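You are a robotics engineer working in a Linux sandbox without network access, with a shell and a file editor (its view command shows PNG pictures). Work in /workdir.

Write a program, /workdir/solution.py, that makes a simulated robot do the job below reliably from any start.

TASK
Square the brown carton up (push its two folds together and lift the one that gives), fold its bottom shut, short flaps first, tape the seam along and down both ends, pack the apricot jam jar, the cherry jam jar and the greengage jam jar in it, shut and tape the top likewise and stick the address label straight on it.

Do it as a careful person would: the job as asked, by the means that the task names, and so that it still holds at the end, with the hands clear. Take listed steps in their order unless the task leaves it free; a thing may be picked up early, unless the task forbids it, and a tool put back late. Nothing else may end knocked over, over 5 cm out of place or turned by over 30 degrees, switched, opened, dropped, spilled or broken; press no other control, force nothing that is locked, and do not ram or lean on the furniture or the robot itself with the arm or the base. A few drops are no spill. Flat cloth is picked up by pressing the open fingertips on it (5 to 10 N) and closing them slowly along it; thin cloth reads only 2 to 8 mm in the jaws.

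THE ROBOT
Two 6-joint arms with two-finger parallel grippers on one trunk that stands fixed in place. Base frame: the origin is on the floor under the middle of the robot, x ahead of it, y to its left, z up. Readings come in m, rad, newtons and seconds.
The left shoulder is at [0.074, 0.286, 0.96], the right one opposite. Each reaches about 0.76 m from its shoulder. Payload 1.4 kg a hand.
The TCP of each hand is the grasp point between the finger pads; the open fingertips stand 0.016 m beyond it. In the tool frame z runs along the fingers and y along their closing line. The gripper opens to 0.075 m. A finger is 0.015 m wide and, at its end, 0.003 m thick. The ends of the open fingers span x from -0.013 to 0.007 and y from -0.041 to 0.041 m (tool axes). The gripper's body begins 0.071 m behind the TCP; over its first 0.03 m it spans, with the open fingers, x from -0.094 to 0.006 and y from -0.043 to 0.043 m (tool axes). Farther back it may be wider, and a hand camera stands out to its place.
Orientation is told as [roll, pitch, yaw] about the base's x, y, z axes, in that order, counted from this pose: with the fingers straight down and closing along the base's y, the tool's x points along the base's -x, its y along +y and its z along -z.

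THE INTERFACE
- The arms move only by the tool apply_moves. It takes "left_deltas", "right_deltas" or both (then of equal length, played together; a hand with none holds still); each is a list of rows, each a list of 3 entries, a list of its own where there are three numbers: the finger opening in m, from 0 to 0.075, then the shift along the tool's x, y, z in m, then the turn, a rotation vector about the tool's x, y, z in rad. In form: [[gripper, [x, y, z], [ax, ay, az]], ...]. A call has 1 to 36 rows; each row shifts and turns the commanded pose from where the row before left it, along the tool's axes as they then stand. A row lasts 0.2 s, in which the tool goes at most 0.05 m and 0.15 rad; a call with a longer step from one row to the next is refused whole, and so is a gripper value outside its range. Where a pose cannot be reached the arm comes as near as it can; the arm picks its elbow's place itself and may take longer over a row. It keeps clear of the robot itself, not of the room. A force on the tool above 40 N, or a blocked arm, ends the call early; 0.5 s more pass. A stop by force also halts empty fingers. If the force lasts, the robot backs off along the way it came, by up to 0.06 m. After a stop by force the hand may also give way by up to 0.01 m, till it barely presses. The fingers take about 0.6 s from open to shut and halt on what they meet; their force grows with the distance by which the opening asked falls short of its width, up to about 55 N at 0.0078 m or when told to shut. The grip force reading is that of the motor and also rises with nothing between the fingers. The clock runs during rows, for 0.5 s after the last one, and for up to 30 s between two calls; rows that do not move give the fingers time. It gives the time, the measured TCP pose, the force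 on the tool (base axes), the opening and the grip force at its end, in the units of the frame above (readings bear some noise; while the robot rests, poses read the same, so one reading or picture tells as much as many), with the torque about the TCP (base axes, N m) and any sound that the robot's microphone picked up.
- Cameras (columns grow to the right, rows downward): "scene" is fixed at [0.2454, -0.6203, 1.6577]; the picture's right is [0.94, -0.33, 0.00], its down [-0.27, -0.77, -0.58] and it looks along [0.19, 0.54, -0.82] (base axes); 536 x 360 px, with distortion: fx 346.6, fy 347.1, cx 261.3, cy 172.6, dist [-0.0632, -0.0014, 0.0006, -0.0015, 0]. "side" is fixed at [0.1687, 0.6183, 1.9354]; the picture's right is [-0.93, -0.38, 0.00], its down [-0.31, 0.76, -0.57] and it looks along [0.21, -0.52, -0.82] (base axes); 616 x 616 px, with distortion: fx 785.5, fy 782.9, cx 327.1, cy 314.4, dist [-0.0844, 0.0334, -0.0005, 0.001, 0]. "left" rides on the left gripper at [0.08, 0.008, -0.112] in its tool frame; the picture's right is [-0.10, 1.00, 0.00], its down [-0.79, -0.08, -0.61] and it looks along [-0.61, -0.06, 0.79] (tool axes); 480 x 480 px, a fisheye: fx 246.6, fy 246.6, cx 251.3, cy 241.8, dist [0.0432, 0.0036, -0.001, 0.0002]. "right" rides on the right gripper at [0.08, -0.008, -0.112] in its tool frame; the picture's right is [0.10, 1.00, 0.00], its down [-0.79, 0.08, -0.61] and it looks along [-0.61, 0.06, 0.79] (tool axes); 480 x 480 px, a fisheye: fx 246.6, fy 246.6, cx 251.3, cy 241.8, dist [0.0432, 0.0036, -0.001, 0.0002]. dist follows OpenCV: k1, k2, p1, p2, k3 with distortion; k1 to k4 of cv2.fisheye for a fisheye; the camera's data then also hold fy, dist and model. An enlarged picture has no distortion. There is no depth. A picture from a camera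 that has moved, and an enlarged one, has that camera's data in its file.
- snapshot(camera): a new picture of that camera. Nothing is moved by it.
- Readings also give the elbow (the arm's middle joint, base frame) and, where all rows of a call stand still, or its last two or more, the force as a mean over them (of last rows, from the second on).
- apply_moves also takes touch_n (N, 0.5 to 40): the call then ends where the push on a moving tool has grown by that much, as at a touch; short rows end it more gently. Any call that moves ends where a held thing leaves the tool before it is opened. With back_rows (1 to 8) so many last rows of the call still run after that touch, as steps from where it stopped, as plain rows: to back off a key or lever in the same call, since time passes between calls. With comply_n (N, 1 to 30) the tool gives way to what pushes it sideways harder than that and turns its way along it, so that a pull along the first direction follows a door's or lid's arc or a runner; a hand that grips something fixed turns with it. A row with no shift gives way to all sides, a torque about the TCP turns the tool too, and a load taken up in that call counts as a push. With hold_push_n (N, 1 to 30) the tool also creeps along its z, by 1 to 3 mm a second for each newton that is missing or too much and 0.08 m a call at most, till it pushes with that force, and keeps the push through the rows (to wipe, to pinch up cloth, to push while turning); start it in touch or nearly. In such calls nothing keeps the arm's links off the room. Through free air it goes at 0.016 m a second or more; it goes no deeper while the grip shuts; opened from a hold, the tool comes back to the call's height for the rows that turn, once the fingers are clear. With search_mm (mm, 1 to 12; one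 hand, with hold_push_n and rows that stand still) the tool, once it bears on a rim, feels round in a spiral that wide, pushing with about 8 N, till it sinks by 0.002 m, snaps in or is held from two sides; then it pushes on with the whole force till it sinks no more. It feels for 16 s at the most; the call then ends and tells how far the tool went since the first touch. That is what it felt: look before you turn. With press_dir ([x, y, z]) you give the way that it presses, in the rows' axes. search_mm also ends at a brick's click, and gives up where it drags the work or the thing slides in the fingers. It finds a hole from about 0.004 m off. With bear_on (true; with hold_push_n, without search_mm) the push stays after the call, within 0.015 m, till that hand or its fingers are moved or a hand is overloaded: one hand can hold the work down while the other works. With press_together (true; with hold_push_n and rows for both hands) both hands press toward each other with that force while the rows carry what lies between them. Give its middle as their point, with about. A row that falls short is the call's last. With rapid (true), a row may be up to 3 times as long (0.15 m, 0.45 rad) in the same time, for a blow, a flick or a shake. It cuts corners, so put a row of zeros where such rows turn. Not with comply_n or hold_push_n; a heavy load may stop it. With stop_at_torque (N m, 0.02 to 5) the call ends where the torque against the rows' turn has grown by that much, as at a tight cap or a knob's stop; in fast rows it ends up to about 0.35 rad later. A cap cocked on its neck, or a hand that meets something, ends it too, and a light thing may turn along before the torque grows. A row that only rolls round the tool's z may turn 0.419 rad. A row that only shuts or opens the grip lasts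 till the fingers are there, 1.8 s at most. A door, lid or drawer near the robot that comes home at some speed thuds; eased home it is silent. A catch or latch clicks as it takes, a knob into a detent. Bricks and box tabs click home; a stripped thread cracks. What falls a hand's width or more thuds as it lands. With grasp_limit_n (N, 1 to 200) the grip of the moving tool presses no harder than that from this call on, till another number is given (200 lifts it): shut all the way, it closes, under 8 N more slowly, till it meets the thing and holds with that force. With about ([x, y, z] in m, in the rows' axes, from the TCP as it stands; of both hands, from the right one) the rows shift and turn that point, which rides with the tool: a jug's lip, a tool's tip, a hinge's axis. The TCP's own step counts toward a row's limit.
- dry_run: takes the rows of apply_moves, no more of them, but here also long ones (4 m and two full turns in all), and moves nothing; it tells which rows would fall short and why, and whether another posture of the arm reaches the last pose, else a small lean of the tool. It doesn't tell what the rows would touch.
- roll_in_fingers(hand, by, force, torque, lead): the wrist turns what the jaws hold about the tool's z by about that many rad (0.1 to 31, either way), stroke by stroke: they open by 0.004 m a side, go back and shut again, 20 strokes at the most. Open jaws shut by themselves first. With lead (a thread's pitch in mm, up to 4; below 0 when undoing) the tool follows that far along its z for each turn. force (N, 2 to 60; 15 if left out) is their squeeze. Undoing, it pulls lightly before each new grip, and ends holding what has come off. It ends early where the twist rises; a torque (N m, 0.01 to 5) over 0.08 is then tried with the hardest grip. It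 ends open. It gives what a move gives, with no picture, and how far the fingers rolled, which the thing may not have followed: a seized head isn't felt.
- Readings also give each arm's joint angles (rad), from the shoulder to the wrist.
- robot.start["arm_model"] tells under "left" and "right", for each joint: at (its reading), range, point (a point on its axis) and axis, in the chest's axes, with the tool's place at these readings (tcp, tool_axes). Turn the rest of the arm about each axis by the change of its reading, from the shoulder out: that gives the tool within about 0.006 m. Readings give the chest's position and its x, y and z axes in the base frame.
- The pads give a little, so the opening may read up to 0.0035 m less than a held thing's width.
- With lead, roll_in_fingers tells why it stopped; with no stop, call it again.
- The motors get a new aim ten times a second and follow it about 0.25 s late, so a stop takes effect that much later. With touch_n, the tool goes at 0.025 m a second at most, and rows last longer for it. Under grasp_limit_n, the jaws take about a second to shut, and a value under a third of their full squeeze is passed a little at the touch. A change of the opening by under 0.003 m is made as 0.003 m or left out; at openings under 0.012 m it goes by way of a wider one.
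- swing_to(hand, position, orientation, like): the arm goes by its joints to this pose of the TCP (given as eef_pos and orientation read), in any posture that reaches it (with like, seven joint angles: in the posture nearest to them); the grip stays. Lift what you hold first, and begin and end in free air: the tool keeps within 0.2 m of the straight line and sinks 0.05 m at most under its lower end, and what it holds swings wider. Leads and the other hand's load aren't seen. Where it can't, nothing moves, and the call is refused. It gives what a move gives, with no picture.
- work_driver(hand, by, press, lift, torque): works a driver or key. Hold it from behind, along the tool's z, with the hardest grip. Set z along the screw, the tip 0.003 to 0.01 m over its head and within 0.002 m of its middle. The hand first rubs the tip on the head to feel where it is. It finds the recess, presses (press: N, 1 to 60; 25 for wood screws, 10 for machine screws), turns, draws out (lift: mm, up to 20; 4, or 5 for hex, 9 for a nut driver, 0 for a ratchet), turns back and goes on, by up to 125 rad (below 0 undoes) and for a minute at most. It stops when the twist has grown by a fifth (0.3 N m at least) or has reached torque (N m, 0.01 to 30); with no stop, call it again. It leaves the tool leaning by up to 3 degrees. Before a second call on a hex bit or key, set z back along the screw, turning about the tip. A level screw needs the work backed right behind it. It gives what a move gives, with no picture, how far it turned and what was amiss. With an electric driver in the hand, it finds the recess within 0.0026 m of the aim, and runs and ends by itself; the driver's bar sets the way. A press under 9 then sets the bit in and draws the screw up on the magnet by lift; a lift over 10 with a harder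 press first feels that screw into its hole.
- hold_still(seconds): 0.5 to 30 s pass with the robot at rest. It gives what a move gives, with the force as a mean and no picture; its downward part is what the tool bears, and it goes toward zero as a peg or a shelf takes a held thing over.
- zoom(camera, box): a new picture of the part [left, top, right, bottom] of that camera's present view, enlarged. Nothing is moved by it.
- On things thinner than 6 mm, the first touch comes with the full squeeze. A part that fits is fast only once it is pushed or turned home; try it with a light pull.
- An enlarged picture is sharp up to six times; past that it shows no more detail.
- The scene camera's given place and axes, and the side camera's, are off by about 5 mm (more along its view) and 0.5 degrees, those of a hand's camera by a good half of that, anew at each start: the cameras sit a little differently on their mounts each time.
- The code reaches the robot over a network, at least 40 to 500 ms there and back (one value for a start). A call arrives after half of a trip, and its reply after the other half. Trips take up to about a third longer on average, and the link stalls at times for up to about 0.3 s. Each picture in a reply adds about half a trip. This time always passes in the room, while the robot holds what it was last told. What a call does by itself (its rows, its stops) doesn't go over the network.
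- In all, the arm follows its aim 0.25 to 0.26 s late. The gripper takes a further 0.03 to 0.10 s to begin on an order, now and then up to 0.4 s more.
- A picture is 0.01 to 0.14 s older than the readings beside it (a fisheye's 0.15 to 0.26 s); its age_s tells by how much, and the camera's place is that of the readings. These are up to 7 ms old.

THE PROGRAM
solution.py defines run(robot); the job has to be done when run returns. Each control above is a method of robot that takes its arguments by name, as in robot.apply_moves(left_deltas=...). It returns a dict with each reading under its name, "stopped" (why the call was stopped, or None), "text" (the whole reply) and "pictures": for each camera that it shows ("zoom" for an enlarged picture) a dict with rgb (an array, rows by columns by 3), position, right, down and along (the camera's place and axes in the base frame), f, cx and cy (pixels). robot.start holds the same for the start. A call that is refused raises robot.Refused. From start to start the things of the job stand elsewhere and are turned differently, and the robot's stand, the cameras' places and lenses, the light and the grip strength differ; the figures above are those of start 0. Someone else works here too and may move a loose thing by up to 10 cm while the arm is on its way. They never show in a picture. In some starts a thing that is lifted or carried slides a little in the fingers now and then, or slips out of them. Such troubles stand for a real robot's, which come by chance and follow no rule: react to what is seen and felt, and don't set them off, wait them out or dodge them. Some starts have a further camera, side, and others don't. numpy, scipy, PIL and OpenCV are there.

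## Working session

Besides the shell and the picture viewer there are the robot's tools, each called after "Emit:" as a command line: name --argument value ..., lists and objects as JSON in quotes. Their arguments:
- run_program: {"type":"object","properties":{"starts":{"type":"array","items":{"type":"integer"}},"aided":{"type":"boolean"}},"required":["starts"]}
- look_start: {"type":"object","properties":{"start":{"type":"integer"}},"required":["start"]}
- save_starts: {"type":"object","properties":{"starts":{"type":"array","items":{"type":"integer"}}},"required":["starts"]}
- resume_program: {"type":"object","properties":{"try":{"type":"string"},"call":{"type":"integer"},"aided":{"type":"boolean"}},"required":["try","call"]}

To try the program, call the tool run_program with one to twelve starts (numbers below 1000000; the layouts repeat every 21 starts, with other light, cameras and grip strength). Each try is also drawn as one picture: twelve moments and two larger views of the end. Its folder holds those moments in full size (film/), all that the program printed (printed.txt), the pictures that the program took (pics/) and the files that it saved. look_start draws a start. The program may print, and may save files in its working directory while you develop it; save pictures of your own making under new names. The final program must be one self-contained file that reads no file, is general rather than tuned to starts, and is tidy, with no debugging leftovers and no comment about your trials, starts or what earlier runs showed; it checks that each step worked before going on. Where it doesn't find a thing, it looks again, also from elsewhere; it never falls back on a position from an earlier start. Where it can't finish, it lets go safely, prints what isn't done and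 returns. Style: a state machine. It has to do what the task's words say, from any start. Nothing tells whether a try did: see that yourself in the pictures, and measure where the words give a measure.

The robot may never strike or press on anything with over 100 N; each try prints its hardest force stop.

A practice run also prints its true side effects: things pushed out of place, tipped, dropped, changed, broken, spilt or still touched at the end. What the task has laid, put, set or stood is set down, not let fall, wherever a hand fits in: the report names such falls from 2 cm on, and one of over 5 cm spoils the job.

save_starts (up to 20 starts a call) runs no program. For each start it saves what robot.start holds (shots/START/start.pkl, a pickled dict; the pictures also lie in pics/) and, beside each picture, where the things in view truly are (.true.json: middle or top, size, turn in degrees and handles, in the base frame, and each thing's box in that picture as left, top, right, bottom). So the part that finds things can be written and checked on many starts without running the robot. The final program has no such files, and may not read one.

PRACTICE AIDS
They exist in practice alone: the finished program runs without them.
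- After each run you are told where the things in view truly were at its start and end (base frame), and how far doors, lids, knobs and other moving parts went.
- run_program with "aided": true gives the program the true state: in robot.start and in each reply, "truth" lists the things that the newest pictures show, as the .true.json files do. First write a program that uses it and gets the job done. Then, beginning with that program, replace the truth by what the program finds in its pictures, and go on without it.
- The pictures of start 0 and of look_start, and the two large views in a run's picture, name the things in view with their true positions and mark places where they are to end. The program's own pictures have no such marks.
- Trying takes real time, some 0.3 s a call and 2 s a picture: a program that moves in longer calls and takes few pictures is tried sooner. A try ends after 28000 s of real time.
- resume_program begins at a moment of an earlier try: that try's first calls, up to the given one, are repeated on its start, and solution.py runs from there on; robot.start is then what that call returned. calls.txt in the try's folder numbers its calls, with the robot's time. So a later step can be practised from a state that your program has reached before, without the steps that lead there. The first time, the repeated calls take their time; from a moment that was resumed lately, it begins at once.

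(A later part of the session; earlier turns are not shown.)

```bash
cd /workdir/dev; wc -l *.py; cat mk.sh; cat motion.py
```

```text
    43 ba0.py
    75 ba1.py
     9 ba2.py
    19 ba3.py
    89 bot0.py
    25 col.py
   178 dbg.py
    21 dog.py
    19 e1.py
    62 e2.py
    29 e_door.py
    19 e_gun.py
    19 e_long.py
    19 e_over.py
    27 e_pinhook.py
    18 e_short.py
    36 e_stand.py
    51 e_tape.py
    26 e_wedge.py
    18 ev.py
   111 job0.py
   201 job1.py
   352 job2.py
   197 job3.py
   135 kin.py
     4 main.py
    77 mock.py
    11 mont.py
   199 motion.py
    17 off.py
    47 reg.py
    82 see0.py
   106 see1.py
   177 see2.py
    74 see3.py
    76 shapes.py
     1 top.py
  2669 total
#!/bin/bash
# usage: [RES=run/state_N.pkl] [FROM=state] [UNTIL=state] [DOG=s] ./mk.sh [extra files after dbg.py]
cd /workdir/dev; (cat kin.py motion.py shapes.py main.py $(ls see*.py 2>/dev/null) job?.py dbg.py "$@"; if [ -n "$RES" ]; then echo "STATE = '$(base64 -w0 /workdir/runs/$RES)'"; fi; [ -n "$FROM" ] && echo "FROM = '$FROM'"; [ -n "$UNTIL" ] && echo "UNTIL = '$UNTIL'"; sed "s/DOGTIME/${DOG:-600}/g" dog.py) > /workdir/solution.py; python3 -m py_compile /workdir/solution.py && echo ok; date

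HANDS = ('left', 'right')
DEAD_BAND = vec(.007, .021, .017, .018, .017, .014)
SAG = vec(0, 0, .003, 0, 0, 0)
STIFFNESS = vec(80, 80, 80, 10, 10, 10)
MOST_LEAD = .095
TIP = vec(-.003, 0, .016)
NONE = np.zeros(3)


class Aim:
    """Where a point of the tool is to be, how the tool is turned, and the force it is to exert there."""
    def __init__(self, p, R, grip=None, force=NONE, point=NONE, by_joints=False):
        self.p, self.R, self.grip = np.array(p, float), R, grip
        self.force, self.point, self.by_joints = np.array(force, float), np.array(point, float), by_joints

    @property
    def tcp(self):
        return self.p - self.R @ self.point

    def at(self, point):
        return self.tcp + self.R @ point

    def but(self, shift=NONE, **changes):
        fields = dict(p=self.p, R=self.R, grip=self.grip, force=self.force, point=self.point)
        if 'point' in changes:
            fields['p'] = self.at(changes['point'])
        fields.update(changes)
        fields['p'] = fields['p'] + shift
        return Aim(**fields)

    def toward(self, other, t, hand):
        force = self.force + (other.force - self.force) * t
        grip = self.grip if other.grip is None else other.grip
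        if other.by_joints:
            q0, q1 = ik(hand, self.tcp, self.R)[0], ik(hand, other.tcp, other.R)[0]
            p, R, _ = fk(hand, q0 + (q1 - q0) * t)
            return Aim(p + R @ other.point, R, grip, force, other.point)
        p0 = self.at(other.point)
        return Aim(p0 + (other.p - p0) * t, self.R @ rotv(logr(self.R.T @ other.R) * t), grip, force, other.point)


class Arm:
    """Turns aims into commands that make up for the joints' friction and softness."""
    def __init__(self, hand, reading):
        self.hand = hand
        self.read(reading)
        self.aim = Aim(self.p, self.R, min(self.width, .075))
        self.sent = self.raw
        self.q_aim = self.q
        self.lag, self.trim = np.zeros(6), np.zeros(6)
        self.load, self.astray = None, False

    def read(self, reading):
        self.raw = vec(*reading[self.hand + '_eef_pos']), from_rpy(reading[self.hand + '_orientation'])
        self.force, self.width = vec(*reading[self.hand + '_contact_force']), reading[self.hand + '_grip_width']
        self.q = ik(self.hand, *self.raw)[0] + ZEROS[self.hand]
        self.p, self.R, _ = fk(self.hand, self.q)

    def set_zeros(self, zeros):
        ZEROS[self.hand] = zeros
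        self.p, self.R, _ = fk(self.hand, self.q)
        self.aim = Aim(*fk(self.hand, self.q_aim)[:2], self.aim.grip)

    def at(self, point):
        return self.p + self.R @ point

    def miss(self):
        return self.at(self.aim.point) - self.aim.p

    def command(self, aim):
        q = ik(self.hand, aim.tcp, aim.R)[0]
        self.lag = np.clip(self.lag + (q - self.q_aim) / .003, -1, 1)
        self.aim, self.q_aim = aim, q
        torque = np.zeros(6)
        if aim.force.any():
            torque += twists(self.hand, q, aim.p)[:3].T @ aim.force
        if self.load is not None:
            weight, centre = self.load
            torque += twists(self.hand, q, aim.at(centre))[:3].T @ (Z * weight)
        lead = DEAD_BAND * self.lag - SAG + self.trim + torque / STIFFNESS
        lead *= min(1, MOST_LEAD / (norm(fk(self.hand, q + lead)[0] - aim.tcp) + 1e-6))
        return fk(self.hand, np.clip(q + lead, SEND_LO, SEND_HI) - ZEROS[self.hand])[:2]

    def row_to(self, pose, grip):
        (p0, R0), self.sent = self.sent, pose
        return [float(np.clip(grip, 0, .075)), (R0.T @ (pose[0] - p0)).tolist(), logr(R0.T @ pose[1]).tolist()]

    def rebase(self):
        """After a stop the command is the measured pose."""
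        self.sent = self.raw
        self.aim, self.q_aim = Aim(self.p, self.R, self.aim.grip), self.q


SEND_LO, SEND_HI = LO + vec(.01, .01, .3, .008, .01, .01), HI - .008


class Body:
    """Both arms."""
    def __init__(self, robot):
        self.robot = robot
        self.arms = {hand: Arm(hand, robot.start) for hand in HANDS}
        self.left, self.right = self.arms['left'], self.arms['right']
        self.heard = ''

    def call(self, name, **args):
        reply = getattr(self.robot, name)(**args)
        self.heard += ''.join(line for line in reply['text'].split('\n') if line.startswith('heard'))
        if 'left_eef_pos' in reply:
            for arm in self.arms.values():
                arm.read(reply)
        return reply

    def move(self, speed=.18, rest=0, options=None, **ways):
        """Plays lists of aims, both hands in step; tells why the robot stopped, if it did.
        A stop for something that left the fingers is passed over: the steps check their grips themselves."""
        ways = {hand: [way] if isinstance(way, Aim) else list(way) for hand, way in ways.items() if way is not None}
        self.heard = ''
        for _ in range(3):
            standing = {hand: [arm.aim] for hand, arm in self.arms.items()}
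            stopped, reached = self.play(ways, speed, rest, options or {})
            if 'left the tool' not in (stopped or ''):
                break
            ways = {**standing, **{hand: way[min(reached, len(way) - 1):] for hand, way in ways.items()}}
        return stopped

    def knots(self, ways, speed):
        """Each hand's aims from the present one on, and how far along the path each lies."""
        knots, marks = {hand: [self.arms[hand].aim] for hand in ways}, [0.]
        for k in range(max(len(way) for way in ways.values())):
            length = 1e-4
            for hand, way in ways.items():
                a, goal = knots[hand][-1], way[min(k, len(way) - 1)]
                b = goal.but(grip=a.grip if goal.grip is None else goal.grip, by_joints=goal.by_joints)
                knots[hand].append(b)
                middle = a.toward(b, .5, hand)
                length = max(length, norm(middle.tcp - a.tcp) + norm(b.tcp - middle.tcp), norm(logr(a.R.T @ b.R)) / 3.3,
                             norm(b.force - a.force) / 300, .02 * speed if b.grip != a.grip else 0)
            marks.append(marks[-1] + length)
        return knots, marks

    def play(self, ways, speed, rest, options):
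        """Turns the aims into rows and sends them; gives the reason of a stop and the number of the aim at hand."""
        knots, marks = self.knots(ways, speed)
        count = max(1, math.ceil(marks[-1] / (.2 * speed) + .7))
        pace = np.minimum(1, .55 * np.minimum(np.arange(1, count + 1), np.arange(count, 0, -1) * .8))
        poses, grips, numbers = {hand: [self.arms[hand].sent] for hand in ways}, {hand: [] for hand in ways}, []
        for s in list(np.cumsum(pace) / pace.sum() * marks[-1]) + [marks[-1]] * rest:
            k = min(int(np.searchsorted(marks, s - 1e-9)), len(marks) - 1) - 1
            t = min(1., (s - marks[k]) / (marks[k + 1] - marks[k]))
            aims = {hand: knots[hand][k].toward(knots[hand][k + 1], t, hand) for hand in ways}
            ends = {hand: (poses[hand][-1], self.arms[hand].command(aims[hand])) for hand in ways}
            parts = max(1, *(math.ceil(max(norm(p1 - p0) / .0495, norm(logr(R0.T @ R1)) / .149)) for (p0, R0), (p1, R1) in ends.values()))
            numbers += [k] * parts
            for hand, ((p0, R0), (p1, R1)) in ends.items():
                poses[hand] += [(p0 + (p1 - p0) * i / parts, R0 @ rotv(logr(R0.T @ R1) * i / parts)) for i in range(1, parts + 1)]
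                grips[hand] += [aims[hand].grip] * parts
        size = math.ceil(len(numbers) / math.ceil(len(numbers) / 36))
        for first in range(0, len(numbers), size):
            rows = {hand + '_deltas': [self.arms[hand].row_to(pose, grip) for pose, grip in
                                       zip(poses[hand][first + 1:first + size + 1], grips[hand][first:])] for hand in ways}
            reply = self.call('apply_moves', **rows, **options)
            if reply['stopped']:
                for arm in self.arms.values():
                    arm.rebase()
                row = re.search(r'row (\d+)', reply['stopped'])
                return reply['stopped'], numbers[first + (int(row[1]) - 1 if row else 0)]
            for hand, told in re.findall(r'(left|right) hand out of reach(.*)', reply['text']):
                arm, short = self.arms[hand], re.search(rf'row {len(rows[hand + "_deltas"])}: [^;]*; short by ([\d.]+) m', told)
                if short and float(short[1]) > .015:
                    arm.rebase()
                    arm.astray = True
                    return 'out of reach', numbers[first]
                arm.astray = arm.astray or bool(short)
        return None, len(marks)

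    def swing(self, hand, aim):
        """Goes by the joints through free air; this also puts the command on a known pose."""
        arm = self.arms[hand]
        arm.trim = np.zeros(6)
        p, R = arm.command(aim.but(grip=arm.aim.grip))
        self.call('swing_to', hand=hand, position=p.tolist(), orientation=to_rpy(R).tolist())
        arm.sent, arm.astray = (p, R), False

    def settle(self, *hands, tries=2, within=.002):
        """Trims the commands until the hands, in free air, read as aimed."""
        for _ in range(tries):
            off = [self.arms[hand] for hand in hands
                   if norm(self.arms[hand].at(self.arms[hand].aim.point) - self.arms[hand].aim.p) > within
                   or norm(logr(self.arms[hand].R.T @ self.arms[hand].aim.R)) > 6 * within]
            if not off:
                return
            for arm in off:
                error = arm.q_aim - arm.q
                big = np.abs(error) > .003
                turned = big & (error * arm.lag < 0)
                arm.trim += np.where(big & (turned | (np.abs(arm.lag) > .9)), .8 * error, 0)
                arm.lag = np.where(big, np.sign(error), arm.lag)
            self.move(rest=1, **{arm.hand: arm.aim for arm in off})
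```

```bash
cd /workdir/dev; cat job2.py
```

```text
    def crease(self):
        """The right hand pinches a short flap that still stands and bends it in, so that it takes a set;
        by it, the hand also draws the carton to its spot."""
        box, spot = self.box, self.spot.but(seam=self.box.seam)
        standing = [number for number in (0, 1) if box.angles[number] < 16]
        if not standing:
            return 'fold_short'
        self.attempt('crease the short flaps of the ' + self.end, 6)
        number, angles = standing[0], list(box.angles)
        squared = box.but(skew=0)
        if norm(box.centre - spot.centre) < .015 and abs(box.yaw - spot.yaw) < .08:
            spot = squared

        def nip(at, angle, grip=0, back=0., weight=0.):
            hinge, up, _ = at.flap(SIDES[number], angle)
            R = frame(at.across * math.sin(lean) - up * math.cos(lean), x=-at.across)
            return Aim(hinge + at.across * (lean * .06 - .022) + up * .055 - R[:, 2] * back, R, grip, -Z * weight, TIP)

        for lean in np.arange(.4, .9, .05):
            if all(margin('right', aim.tcp, aim.R) > .06 for aim in (nip(box, angles[number], back=.05), nip(squared, 51), nip(spot, 30, back=.05))):
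                break
        print('lean', lean)  #D
        ready = nip(box, angles[number], .045, .05)
        self.move(right=[leaning('right', ready.but(box.way(0, -.02, .025)), box.e).but(by_joints=True), ready], speed=.22)
        self.settle('right')
        self.move(right=nip(box, angles[number], .045), speed=.08)
        self.move(right=nip(box, angles[number]), rest=3)
        self.show('shut', 'right'); self.angles()  #D
        if holds(self.right, CARD_WIDTHS):
            self.move(right=[nip(box, 8, weight=3), nip(box.but(skew=box.skew / 2), 28, weight=3), nip(squared, 51, weight=3)], speed=.08, rest=4)
            self.show('52', 'right'); self.angles()  #D
            if spot is not squared:
                self.move(right=[nip(squared, 44), nip(spot, 44, weight=-.5)], speed=.06)
                self.settle('right')
            box, angles[number] = spot, 24 * holds(self.right, CARD_WIDTHS)
            self.move(right=nip(box, 30), speed=.1)
            self.show('30', 'right'); self.angles()  #D
        self.move(right=self.right.aim.but(grip=.03), rest=1)
        clear = self.right.aim.but(self.right.aim.R[:, 2] * -.04)
        self.move(right=[clear, leaning('right', clear.but(box.way(0, -.02, .025)), box.e)], speed=.12)
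        self.refind(box.but(angles=angles), skew=.12)
        return 'crease'

    def refind(self, box, **options):
        """Finds the carton anew with the right hand's camera and the fixed ones."""
        self.box = self.close_in(BOX, box, ('right', *self.fixed), lambda box: dict(right=peering('right', box)), **options)

    def fold_short(self):
        """Each hand pushes one short flap in; the right one's open fingers end up holding both."""
        self.attempt('fold the short flaps of the ' + self.end, 5)
        box, shift = self.box, NONE

        def near(angle, force=0., gap=.002):
            hinge, up, out = box.flap(NEAR, angle)
            R = frame(rotv(-box.w * np.interp(angle, [30, 90], [.7, 1.1])) @ -Z, x=-box.w)
            return Aim(hinge - box.across * .036 + up * .05 + out * gap, R, 0, -out * force, TIP)

        def far(angle, force=0., gap=.002):
            hinge, up, out = box.flap(FAR, angle)
            place = hinge - box.w * .003 + up * self.hold_at + out * gap + shift
            return leaning('right', Aim(place, frame(-Z, x=-box.w), .075, -out * force, pad(.075, -1) + X * .005), box.e, .3)

        a, b = box.angles[:2]
        left, right = near(a, gap=.016), far(b, gap=.016)
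        self.move(left=[leaning('left', left.but(box.way(-.04, .01, .06)), -box.w).but(by_joints=True), left],
                  right=[leaning('right', right.but(box.way(0, -.01, .05)), box.e).but(by_joints=True), right], speed=.22)
        self.settle(*HANDS)
        self.move(left=[near(a, .4), near(a + 8, 1.6)], right=[far(b, .4), far(b + 8, 1.6)], speed=.06)
        self.show('touch'); self.angles()  #D
        box = box.but(skew=0)
        for one, other in (55, 50), (75, 56), (94, 64), (96, 80):
            self.move(left=near(max(one, a + 10), 2.8), right=far(max(other, b + 8), 2.8), speed=.07)
            self.show(f'{one}'); self.angles()  #D
        shift = -box.e * np.clip(self.right.miss() @ box.e, -.01, .01)
        self.move(right=far(96, 3), speed=.07)
        self.show('in'); self.angles()  #D
        away = self.left.aim.but(force=NONE)
        self.move(left=[away.but(box.way(-.015, 0, .015)), away.but(box.way(-.06, 0, .06))], right=self.right.aim.but(force=-Z * 5.5), speed=.1)
        self.show('held'); self.angles()  #D
        self.box = box.but(angles=(95, 95, *box.angles[2:]))
        return 'fold_left'

    def corner(self, side, angle, grip=0, back=0., weight=0.):
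        """The left hand at the near corner of a long flap that stands at that angle."""
        def at(angle, lean, back):
            hinge, up, _ = self.box.flap(side, angle)
            R = frame(self.box.e * math.sin(lean) - up * math.cos(lean), x=-up)
            return Aim(hinge - self.box.e * .077 + up * .044 - R[:, 2] * back, R, grip, -Z * weight, TIP)

        leans = np.arange(1.3, .9, -.05)
        return at(angle, first_in_reach(leans, lambda lean: [('left', at(0, lean, .055)), ('left', at(73, lean, 0)), ('left', at(44, lean, .05))], .06), back)

    def face_long(self, side, plays):
        """Brings the left hand before a long flap and looks at the carton."""
        self.move(left=self.corner(side, 0, .045, .055), speed=.15, rest=1)
        self.box = self.find(BOX, self.box.but(skew=0), 'left', *self.fixed, plays=plays)

    def pinch_long(self, side):
        """Pinches the long flap and turns it half way in; tells whether it has it."""
        angle = self.box.angles[SIDES.index(side)]
        self.move(left=self.corner(side, angle, .045, .045), speed=.15)
        self.settle('left')
        self.move(left=self.corner(side, angle, .045), speed=.08)
        self.move(left=self.corner(side, angle), rest=3)
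        self.show('shut', 'left'); self.angles()  #D
        if holds(self.left, CARD_WIDTHS):
            self.move(left=[self.corner(side, max(turn, angle), weight=4) for turn in (5, 20, 36)], speed=.08)
            self.show('36', 'left'); self.angles()  #D
            if holds(self.left, CARD_WIDTHS):
                return True
            self.move(left=self.corner(side, 10), speed=.08)
        self.move(left=self.left.aim.but(grip=.03), rest=1)
        self.move(left=self.corner(side, 5, .03, .055), speed=.1)
        return False

    def pressing(self, t, h, force=0.):
        """The right hand, open, over the middle of the carton."""
        return leaning('right', Aim(self.box.at(.01, t, h), frame(-Z, x=-self.box.w), .075, -Z * force, TIP + X * .008), self.box.e, .3)

    def fold_left(self):
        """The left hand turns the left long flap in over the short ones; the right hand leaves those and comes down on it."""
        self.face_long(LEFT, (51, 51, 21, 21))
        near, far = self.box.angles[:2]
        if min(near, far) < 62 or not self.pinch_long(LEFT):
            self.hold_at = np.clip(self.hold_at + .003 * (near < 85) - .004 * (far < 85), .058, .073)
            self.move(right=[self.right.aim.but(force=NONE).but(Z * .03), self.pressing(-.02, .09)], speed=.1,
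                      left=self.left.aim.but(self.box.way(-.02, .03, .05)))
            self.refind(self.box.but(angles=(48, 48, *self.box.angles[2:])), skew=.1)
            return 'crease'
        self.move(right=[self.pressing(-.012, .02), self.pressing(-.02, .06)], speed=.12)
        self.move(left=[self.corner(LEFT, angle, weight=4) for angle in (54, 72)], speed=.08)
        self.show('72', 'left'); self.angles()  #D
        self.move(right=[self.pressing(.012, .05), self.pressing(.03, .018, 2), self.pressing(.03, .018, 7)],
                  left=self.corner(LEFT, 72, weight=1), speed=.08)
        self.move(left=self.corner(LEFT, 72, .012), rest=1)
        self.move(left=self.corner(LEFT, 72, .012, .05), speed=.1)
        self.move(left=self.corner(LEFT, 30, .03, .07).but(Z * .02), right=self.pressing(.03, 0, 9), speed=.1)
        self.show('flat', 'right'); self.angles()  #D
        self.box = self.box.but(angles=(90, 90, 90, self.box.angles[3]))
        return 'fold_right'

    def fold_right(self):
        """The left hand turns the right long flap in until it takes a set; then both hands let go."""
        self.attempt('fold the long flaps of the ' + self.end, 4)
        self.face_long(RIGHT, (0, 0, 0, 21))
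        if not self.pinch_long(RIGHT):
            return 'fold_right'
        self.move(left=[self.corner(RIGHT, angle, weight=4) for angle in (54, 72)], speed=.08, rest=15)
        self.show('72', 'left'); self.angles()  #D
        self.move(left=[self.corner(RIGHT, 56, weight=2), self.corner(RIGHT, 42)], speed=.1)
        self.move(left=self.corner(RIGHT, 42, .016), rest=1)
        self.move(left=self.corner(RIGHT, 42, .016, .05), right=[self.pressing(.03, .02, 3), self.pressing(.03, .045), self.pressing(.01, .1)], speed=.1)
        self.move(left=self.left.aim.but(self.box.way(0, .03, .07)), right=peering('right', self.box))
        self.angles('let go')  #D
        self.box = self.box.but(angles=(88, 88, 50, 40))
        return 'fetch_gun'

    def take(self, grip, widths, load):
        """The right hand takes a thing of that width and lifts it; tells whether it has it."""
        self.move(right=grip.but(grip.R[:, 2] * -.04), speed=.1)
        self.move(right=grip, speed=.07)
        self.settle('right', tries=1, within=.004)
        self.move(right=grip.but(grip=0), rest=5)
        self.show('shut', 'right')  #D
        if holds(self.right, widths):
            self.taken_at, self.right.load = self.taken_at or grip.but(grip=0), load
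        else:
            self.move(right=grip, rest=2)
        self.move(right=[raised(grip.but(grip=None), z) for z in (.04, .11, .19)], speed=.13)
        return self.carries(widths)

    def carries(self, widths):
        if not holds(self.right, widths):
            self.right.load = None
        return self.right.load is not None

    def put_back(self):
        """Sets what the right hand carries down where it was first taken from."""
        grip, self.taken_at = self.taken_at, None
        self.move(right=[raised(grip, .19).but(by_joints=True), raised(grip, .11), raised(grip, .03)], speed=.2)
        self.move(right=grip.but(Z * .004), speed=.05)
        self.right.load = None
        self.move(right=grip, speed=.05)
        self.show('laid', 'right')  #D
        opening = min(self.right.width + .028, .075)
        self.move(right=grip.but(grip=opening), rest=2)
        self.move(right=[aim.but(grip=opening) for aim in (grip.but(grip.R[:, 2] * -.04), raised(grip, .11))], speed=.12)

    def fetch_gun(self):
        """Picks the tape gun up by its handle."""
        self.attempt('pick up the tape gun for the ' + self.end, 4)

        def handle(gun):
            aim = Aim(vec(*gun.centre[:2], TABLE + .025), frame(-Z, x=rz(gun.yaw) @ X), .06)
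            return leaning('right', aim, aim.R[:, 0], .2)

        self.gun = self.close_in(GUN, self.gun, ('right',),
                                 lambda gun: dict(right=[raised(handle(gun), .19).but(by_joints=True), raised(handle(gun), .09)]))
        return 'aim_gun' if self.take(handle(self.gun), GUN_WIDTHS, GUN_LOAD) else 'fetch_gun'

    def roller(self, box, s, h, lean, force=NONE):
        """The right hand with the gun's roller over the seam's line and its handle leaning that many degrees ahead."""
        R = rz(box.yaw + math.pi / 2) @ rx(-rad(lean)) @ np.column_stack([-Z, Y, X])
        return Aim(box.at(s, self.aside, h), R, 0, force, ROLLER)

    def aim_gun(self):
        """Brings the gun to the far end and sees from the near one how far its roller is off the seam's line."""
        self.attempt('tape the ' + self.end, 5)
        self.aside, self.trim = 0., NONE

        def ready(box):
            return dict(left=[straddle(box, .075, .1).but(box.way(-.03, .01, 0), by_joints=True), straddle(box, .075, .075)],
                        right=[self.roller(box, .15, .08, -10).but(-box.w * .04, by_joints=True), self.roller(box, .14, .06, -10)])

        box = self.box = self.close_in(BOX, self.box.but(skew=0), ('left',), ready, plays=(0, 0, 45, 45))
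        for h in .06, .085:
            self.move(right=self.roller(box, .14, h, -10))
            score, offset = locate_tape(self.picture('left'), self.right.at(ROLLER) + Z * .01, box.w, Z, .04)
            print('roller %.2f %.3f' % (score, offset), self.roller_error())  #D
            if score > .2:
                self.aside = -offset
                break
        return 'shut_flaps' if self.carries(GUN_WIDTHS) else 'fetch_gun'

    def shut_flaps(self):
        """The left hand presses both long flaps down, meeting them both at once, while the gun goes down behind the far end."""
        box = self.box
        left, right = (rad(min(angle, 80)) for angle in box.angles[2:])
        middle = box.w * np.clip(.038 * math.sin(right - left) / math.sin(right + left), -.012, .012)
        self.move(left=straddle(box, .075, .065).but(middle), right=[self.roller(box, .14, h, -10) for h in (0, -.065)], speed=.15)
        self.settle(*HANDS)
        self.move(left=[straddle(box, .075, h, down).but(middle) for h, down in ((.034, 1), (.025, 6), (.014, 14), (0, 20))], speed=.05)
        self.held = straddle(box, .054, 0, 20).but(middle / 2)
        self.move(left=self.held, rest=2)
        self.show('hold', 'left'); self.angles()  #D
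        self.box = box.but(angles=SHUT)
        return 'tape_far_end'

    def rolled_to(self):
        """Where the roller is, in the carton's axes."""
        return self.box.Q.T @ (self.right.at(ROLLER) - self.box.at(0, 0))

    def roll(self, s, h, lean, push, down):
        """Takes the roller there, pushing it toward the near end and down; tells whether it got near."""
        box = self.box
        aim = self.roller(box, s, h, lean, -box.e * push - Z * down)
        stopped = self.move(right=aim.but(self.trim), left=self.held.but(force=self.held.force + box.e * push * .7), speed=.05)
        miss = self.right.at(ROLLER) - aim.p
        free = [box.w] + [box.e] * (down > 6) + [Z] * (push < 0)
        self.trim = np.clip(sum(way * ((self.trim - .6 * miss) @ way) for way in free), -.02, .02)
        print(f'roll {s:.3f} {h:.3f} {lean} {push} {down} at', np.round(self.rolled_to() * 1e3), 'true', self.true_roller(), 'F', np.round(box.Q.T @ self.right.force), self.heard[7:])  #D
        return not stopped and norm(miss) < .036

    def lay(self, back, *steps):
        """Rolls through these steps. Until the tape is heard to come off the roll, it goes back and tries a little to either side.
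        Tells whether it was heard."""
        line = self.aside
        for number, shift in enumerate((0, .009, -.009, .018, -.018, 0)):
            self.aside, sounds = line + shift, ''
            for step in [back] * 2 * (number > 0) + list(steps):
                if not self.roll(*step):
                    return False
                sounds += self.heard
            if sounds.endswith('rip'):
                return True
        return False

    def tape_far_end(self):
        """Runs the gun up the far end and over its edge."""
        self.roll(.121, -.068, -10, 1, 0)
        if not self.lay((.121, -.066, -10, 1, 0), (.117, -.058, -10, 6, 0), (.117, -.04, -10, 7, 0), (.117, -.016, -10, 6, 0)):
            return 'back_off'
        wall = self.rolled_to()[0]
        for h in np.arange(-.006, .04, .006):
            self.roll(.117, h, -5, 3.2, 0)
            if self.rolled_to()[0] < wall - .011:
                self.roll(.102, h, 0, 2, 2)
                return 'tape_seam' if self.roll(.095, .012, 0, 0, 9) else 'back_off'
        return 'back_off'

    def tape_seam(self):
        """Runs the gun along the seam; half way, the left hand makes room and holds the carton from the side."""
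        box = self.box
        if not (self.lay((.09, .012, 0, 0, 2), (.078, .012, 0, 1.2, 9), (.055, .012, 0, 1.2, 9))
                and self.lay((.06, .012, 0, 0, 2), (.027, .012, 0, 1.2, 9))):
            return 'back_off'
        lifted = self.held.but(box.way(-.03, 0, .03), force=NONE)
        self.move(left=[self.held.but(force=-Z * 3), lifted, lifted.but(box.way(0, .07, .01), R=rotv(-box.e * .5) @ lifted.R),
                        steady(box, .07, .035), steady(box, .055, .015)], speed=.15)
        self.held = steady(box, .055, 0, 14)
        self.move(left=[steady(box, .055, 0, 3), self.held], speed=.06)
        self.show('steady', 'left'); self.angles()  #D
        if not (self.lay((.03, .012, 0, 0, 2), (-.015, .012, 16, 1.2, 9)) and self.lay((-.012, .012, 16, 0, 2), (-.05, .012, 36, 1.2, 9))
                and self.lay((-.05, .012, 36, 0, 2), (-.072, .012, 54, 1.2, 9), (-.09, .012, 54, 1.2, 7))):
            return 'back_off'
        self.done(f'fold the {self.end} shut')
        return 'tape_near_end'

    def tape_near_end(self):
        """Runs the gun over the near edge and down that end, and tips it until its blade cuts."""
        level = self.rolled_to()[2]
        for s in np.arange(-.102, -.15, -.007):
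            self.roll(s, level + .004, 54, 2, 3)
            if self.rolled_to()[2] < level - .012:
                break
        else:
            return 'back_off'
        self.roll(-.119, level - .03, 54, -2, 1.2)
        self.lay((-.121, level - .03, 54, -1, 1.2), (-.117, level - .034, 54, -5, 1.2), (-.117, level - .052, 54, -6, 1.2))
        self.roll(-.117, level - .066, 54, -6, 1.2)
        for lean in 42, 32, 22:
            self.roll(-.117, level - .066, lean, -2, 0)
            if 'snap' in self.heard:
                break
        box = self.box
        self.move(right=[self.roller(box, -.135, -.05, 28), self.roller(box, -.14, .04, 15), self.roller(box, -.1, .06, 0).but(-box.w * .05)],
                  left=[steady(box, .055, 0, 8), steady(box, .06, .02), steady(box, .09, .05).but(box.e * -.03)], speed=.12)
        print('left the carton', self.heard)  #D
        return 'check_tape'

    def back_off(self):
        """Takes both hands off the carton when the gun has left its track."""
        box, (s, _, h) = self.box, self.rolled_to()
        clear = self.right.aim.but(force=NONE, point=ROLLER).but(p=box.at(s + .02 * np.sign(s) * (h < 0), self.aside, h + .01))
        self.move(right=[clear, clear.but(Z * (.075 - h))], speed=.08)
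        self.move(left=[self.held.but(force=-Z * 3), self.held.but(Z * .06, force=NONE)], speed=.08)
        self.move(left=self.left.aim.but(box.way(-.02, .03, .02)), right=self.roller(box, .15, .085, -10))
        self.box = box.but(angles=(88, 88, 52, 52))
        return 'aim_gun'

    def check_tape(self):
        """Looks whether the tape has come along the seam to the near edge and down that end."""
        def apart(box):
            return dict(left=facing('left', box.at(-.1, 0, .14), box.centre, .6), right=self.roller(box, .16, .07, 0).but(-box.w * .08, by_joints=True))

        box = self.box = self.close_in(BOX, self.box, ('left',), apart)
        picture = self.picture('left')
        strips = (box.at(-.075, 0, .002), box.w, box.e, .05), (box.at(-LONG - .002, 0, -.028), box.w, Z, .016)
        print('tape', [np.round(locate_tape(picture, *strip), 3).tolist() for strip in strips])  #D
        if not self.carries(GUN_WIDTHS):
            return 'fetch_gun'
        if min(locate_tape(picture, *strip)[0] for strip in strips) < .08:
            return 'aim_gun'
        self.done('tape the ' + self.end)
        return 'return_gun'

    def return_gun(self):
        """Lays the gun down where it was."""
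        self.put_back()
        self.gun = self.find(GUN, self.gun, 'right')
        return 'tip_over' if self.end == 'bottom' else 'fetch_label'
```

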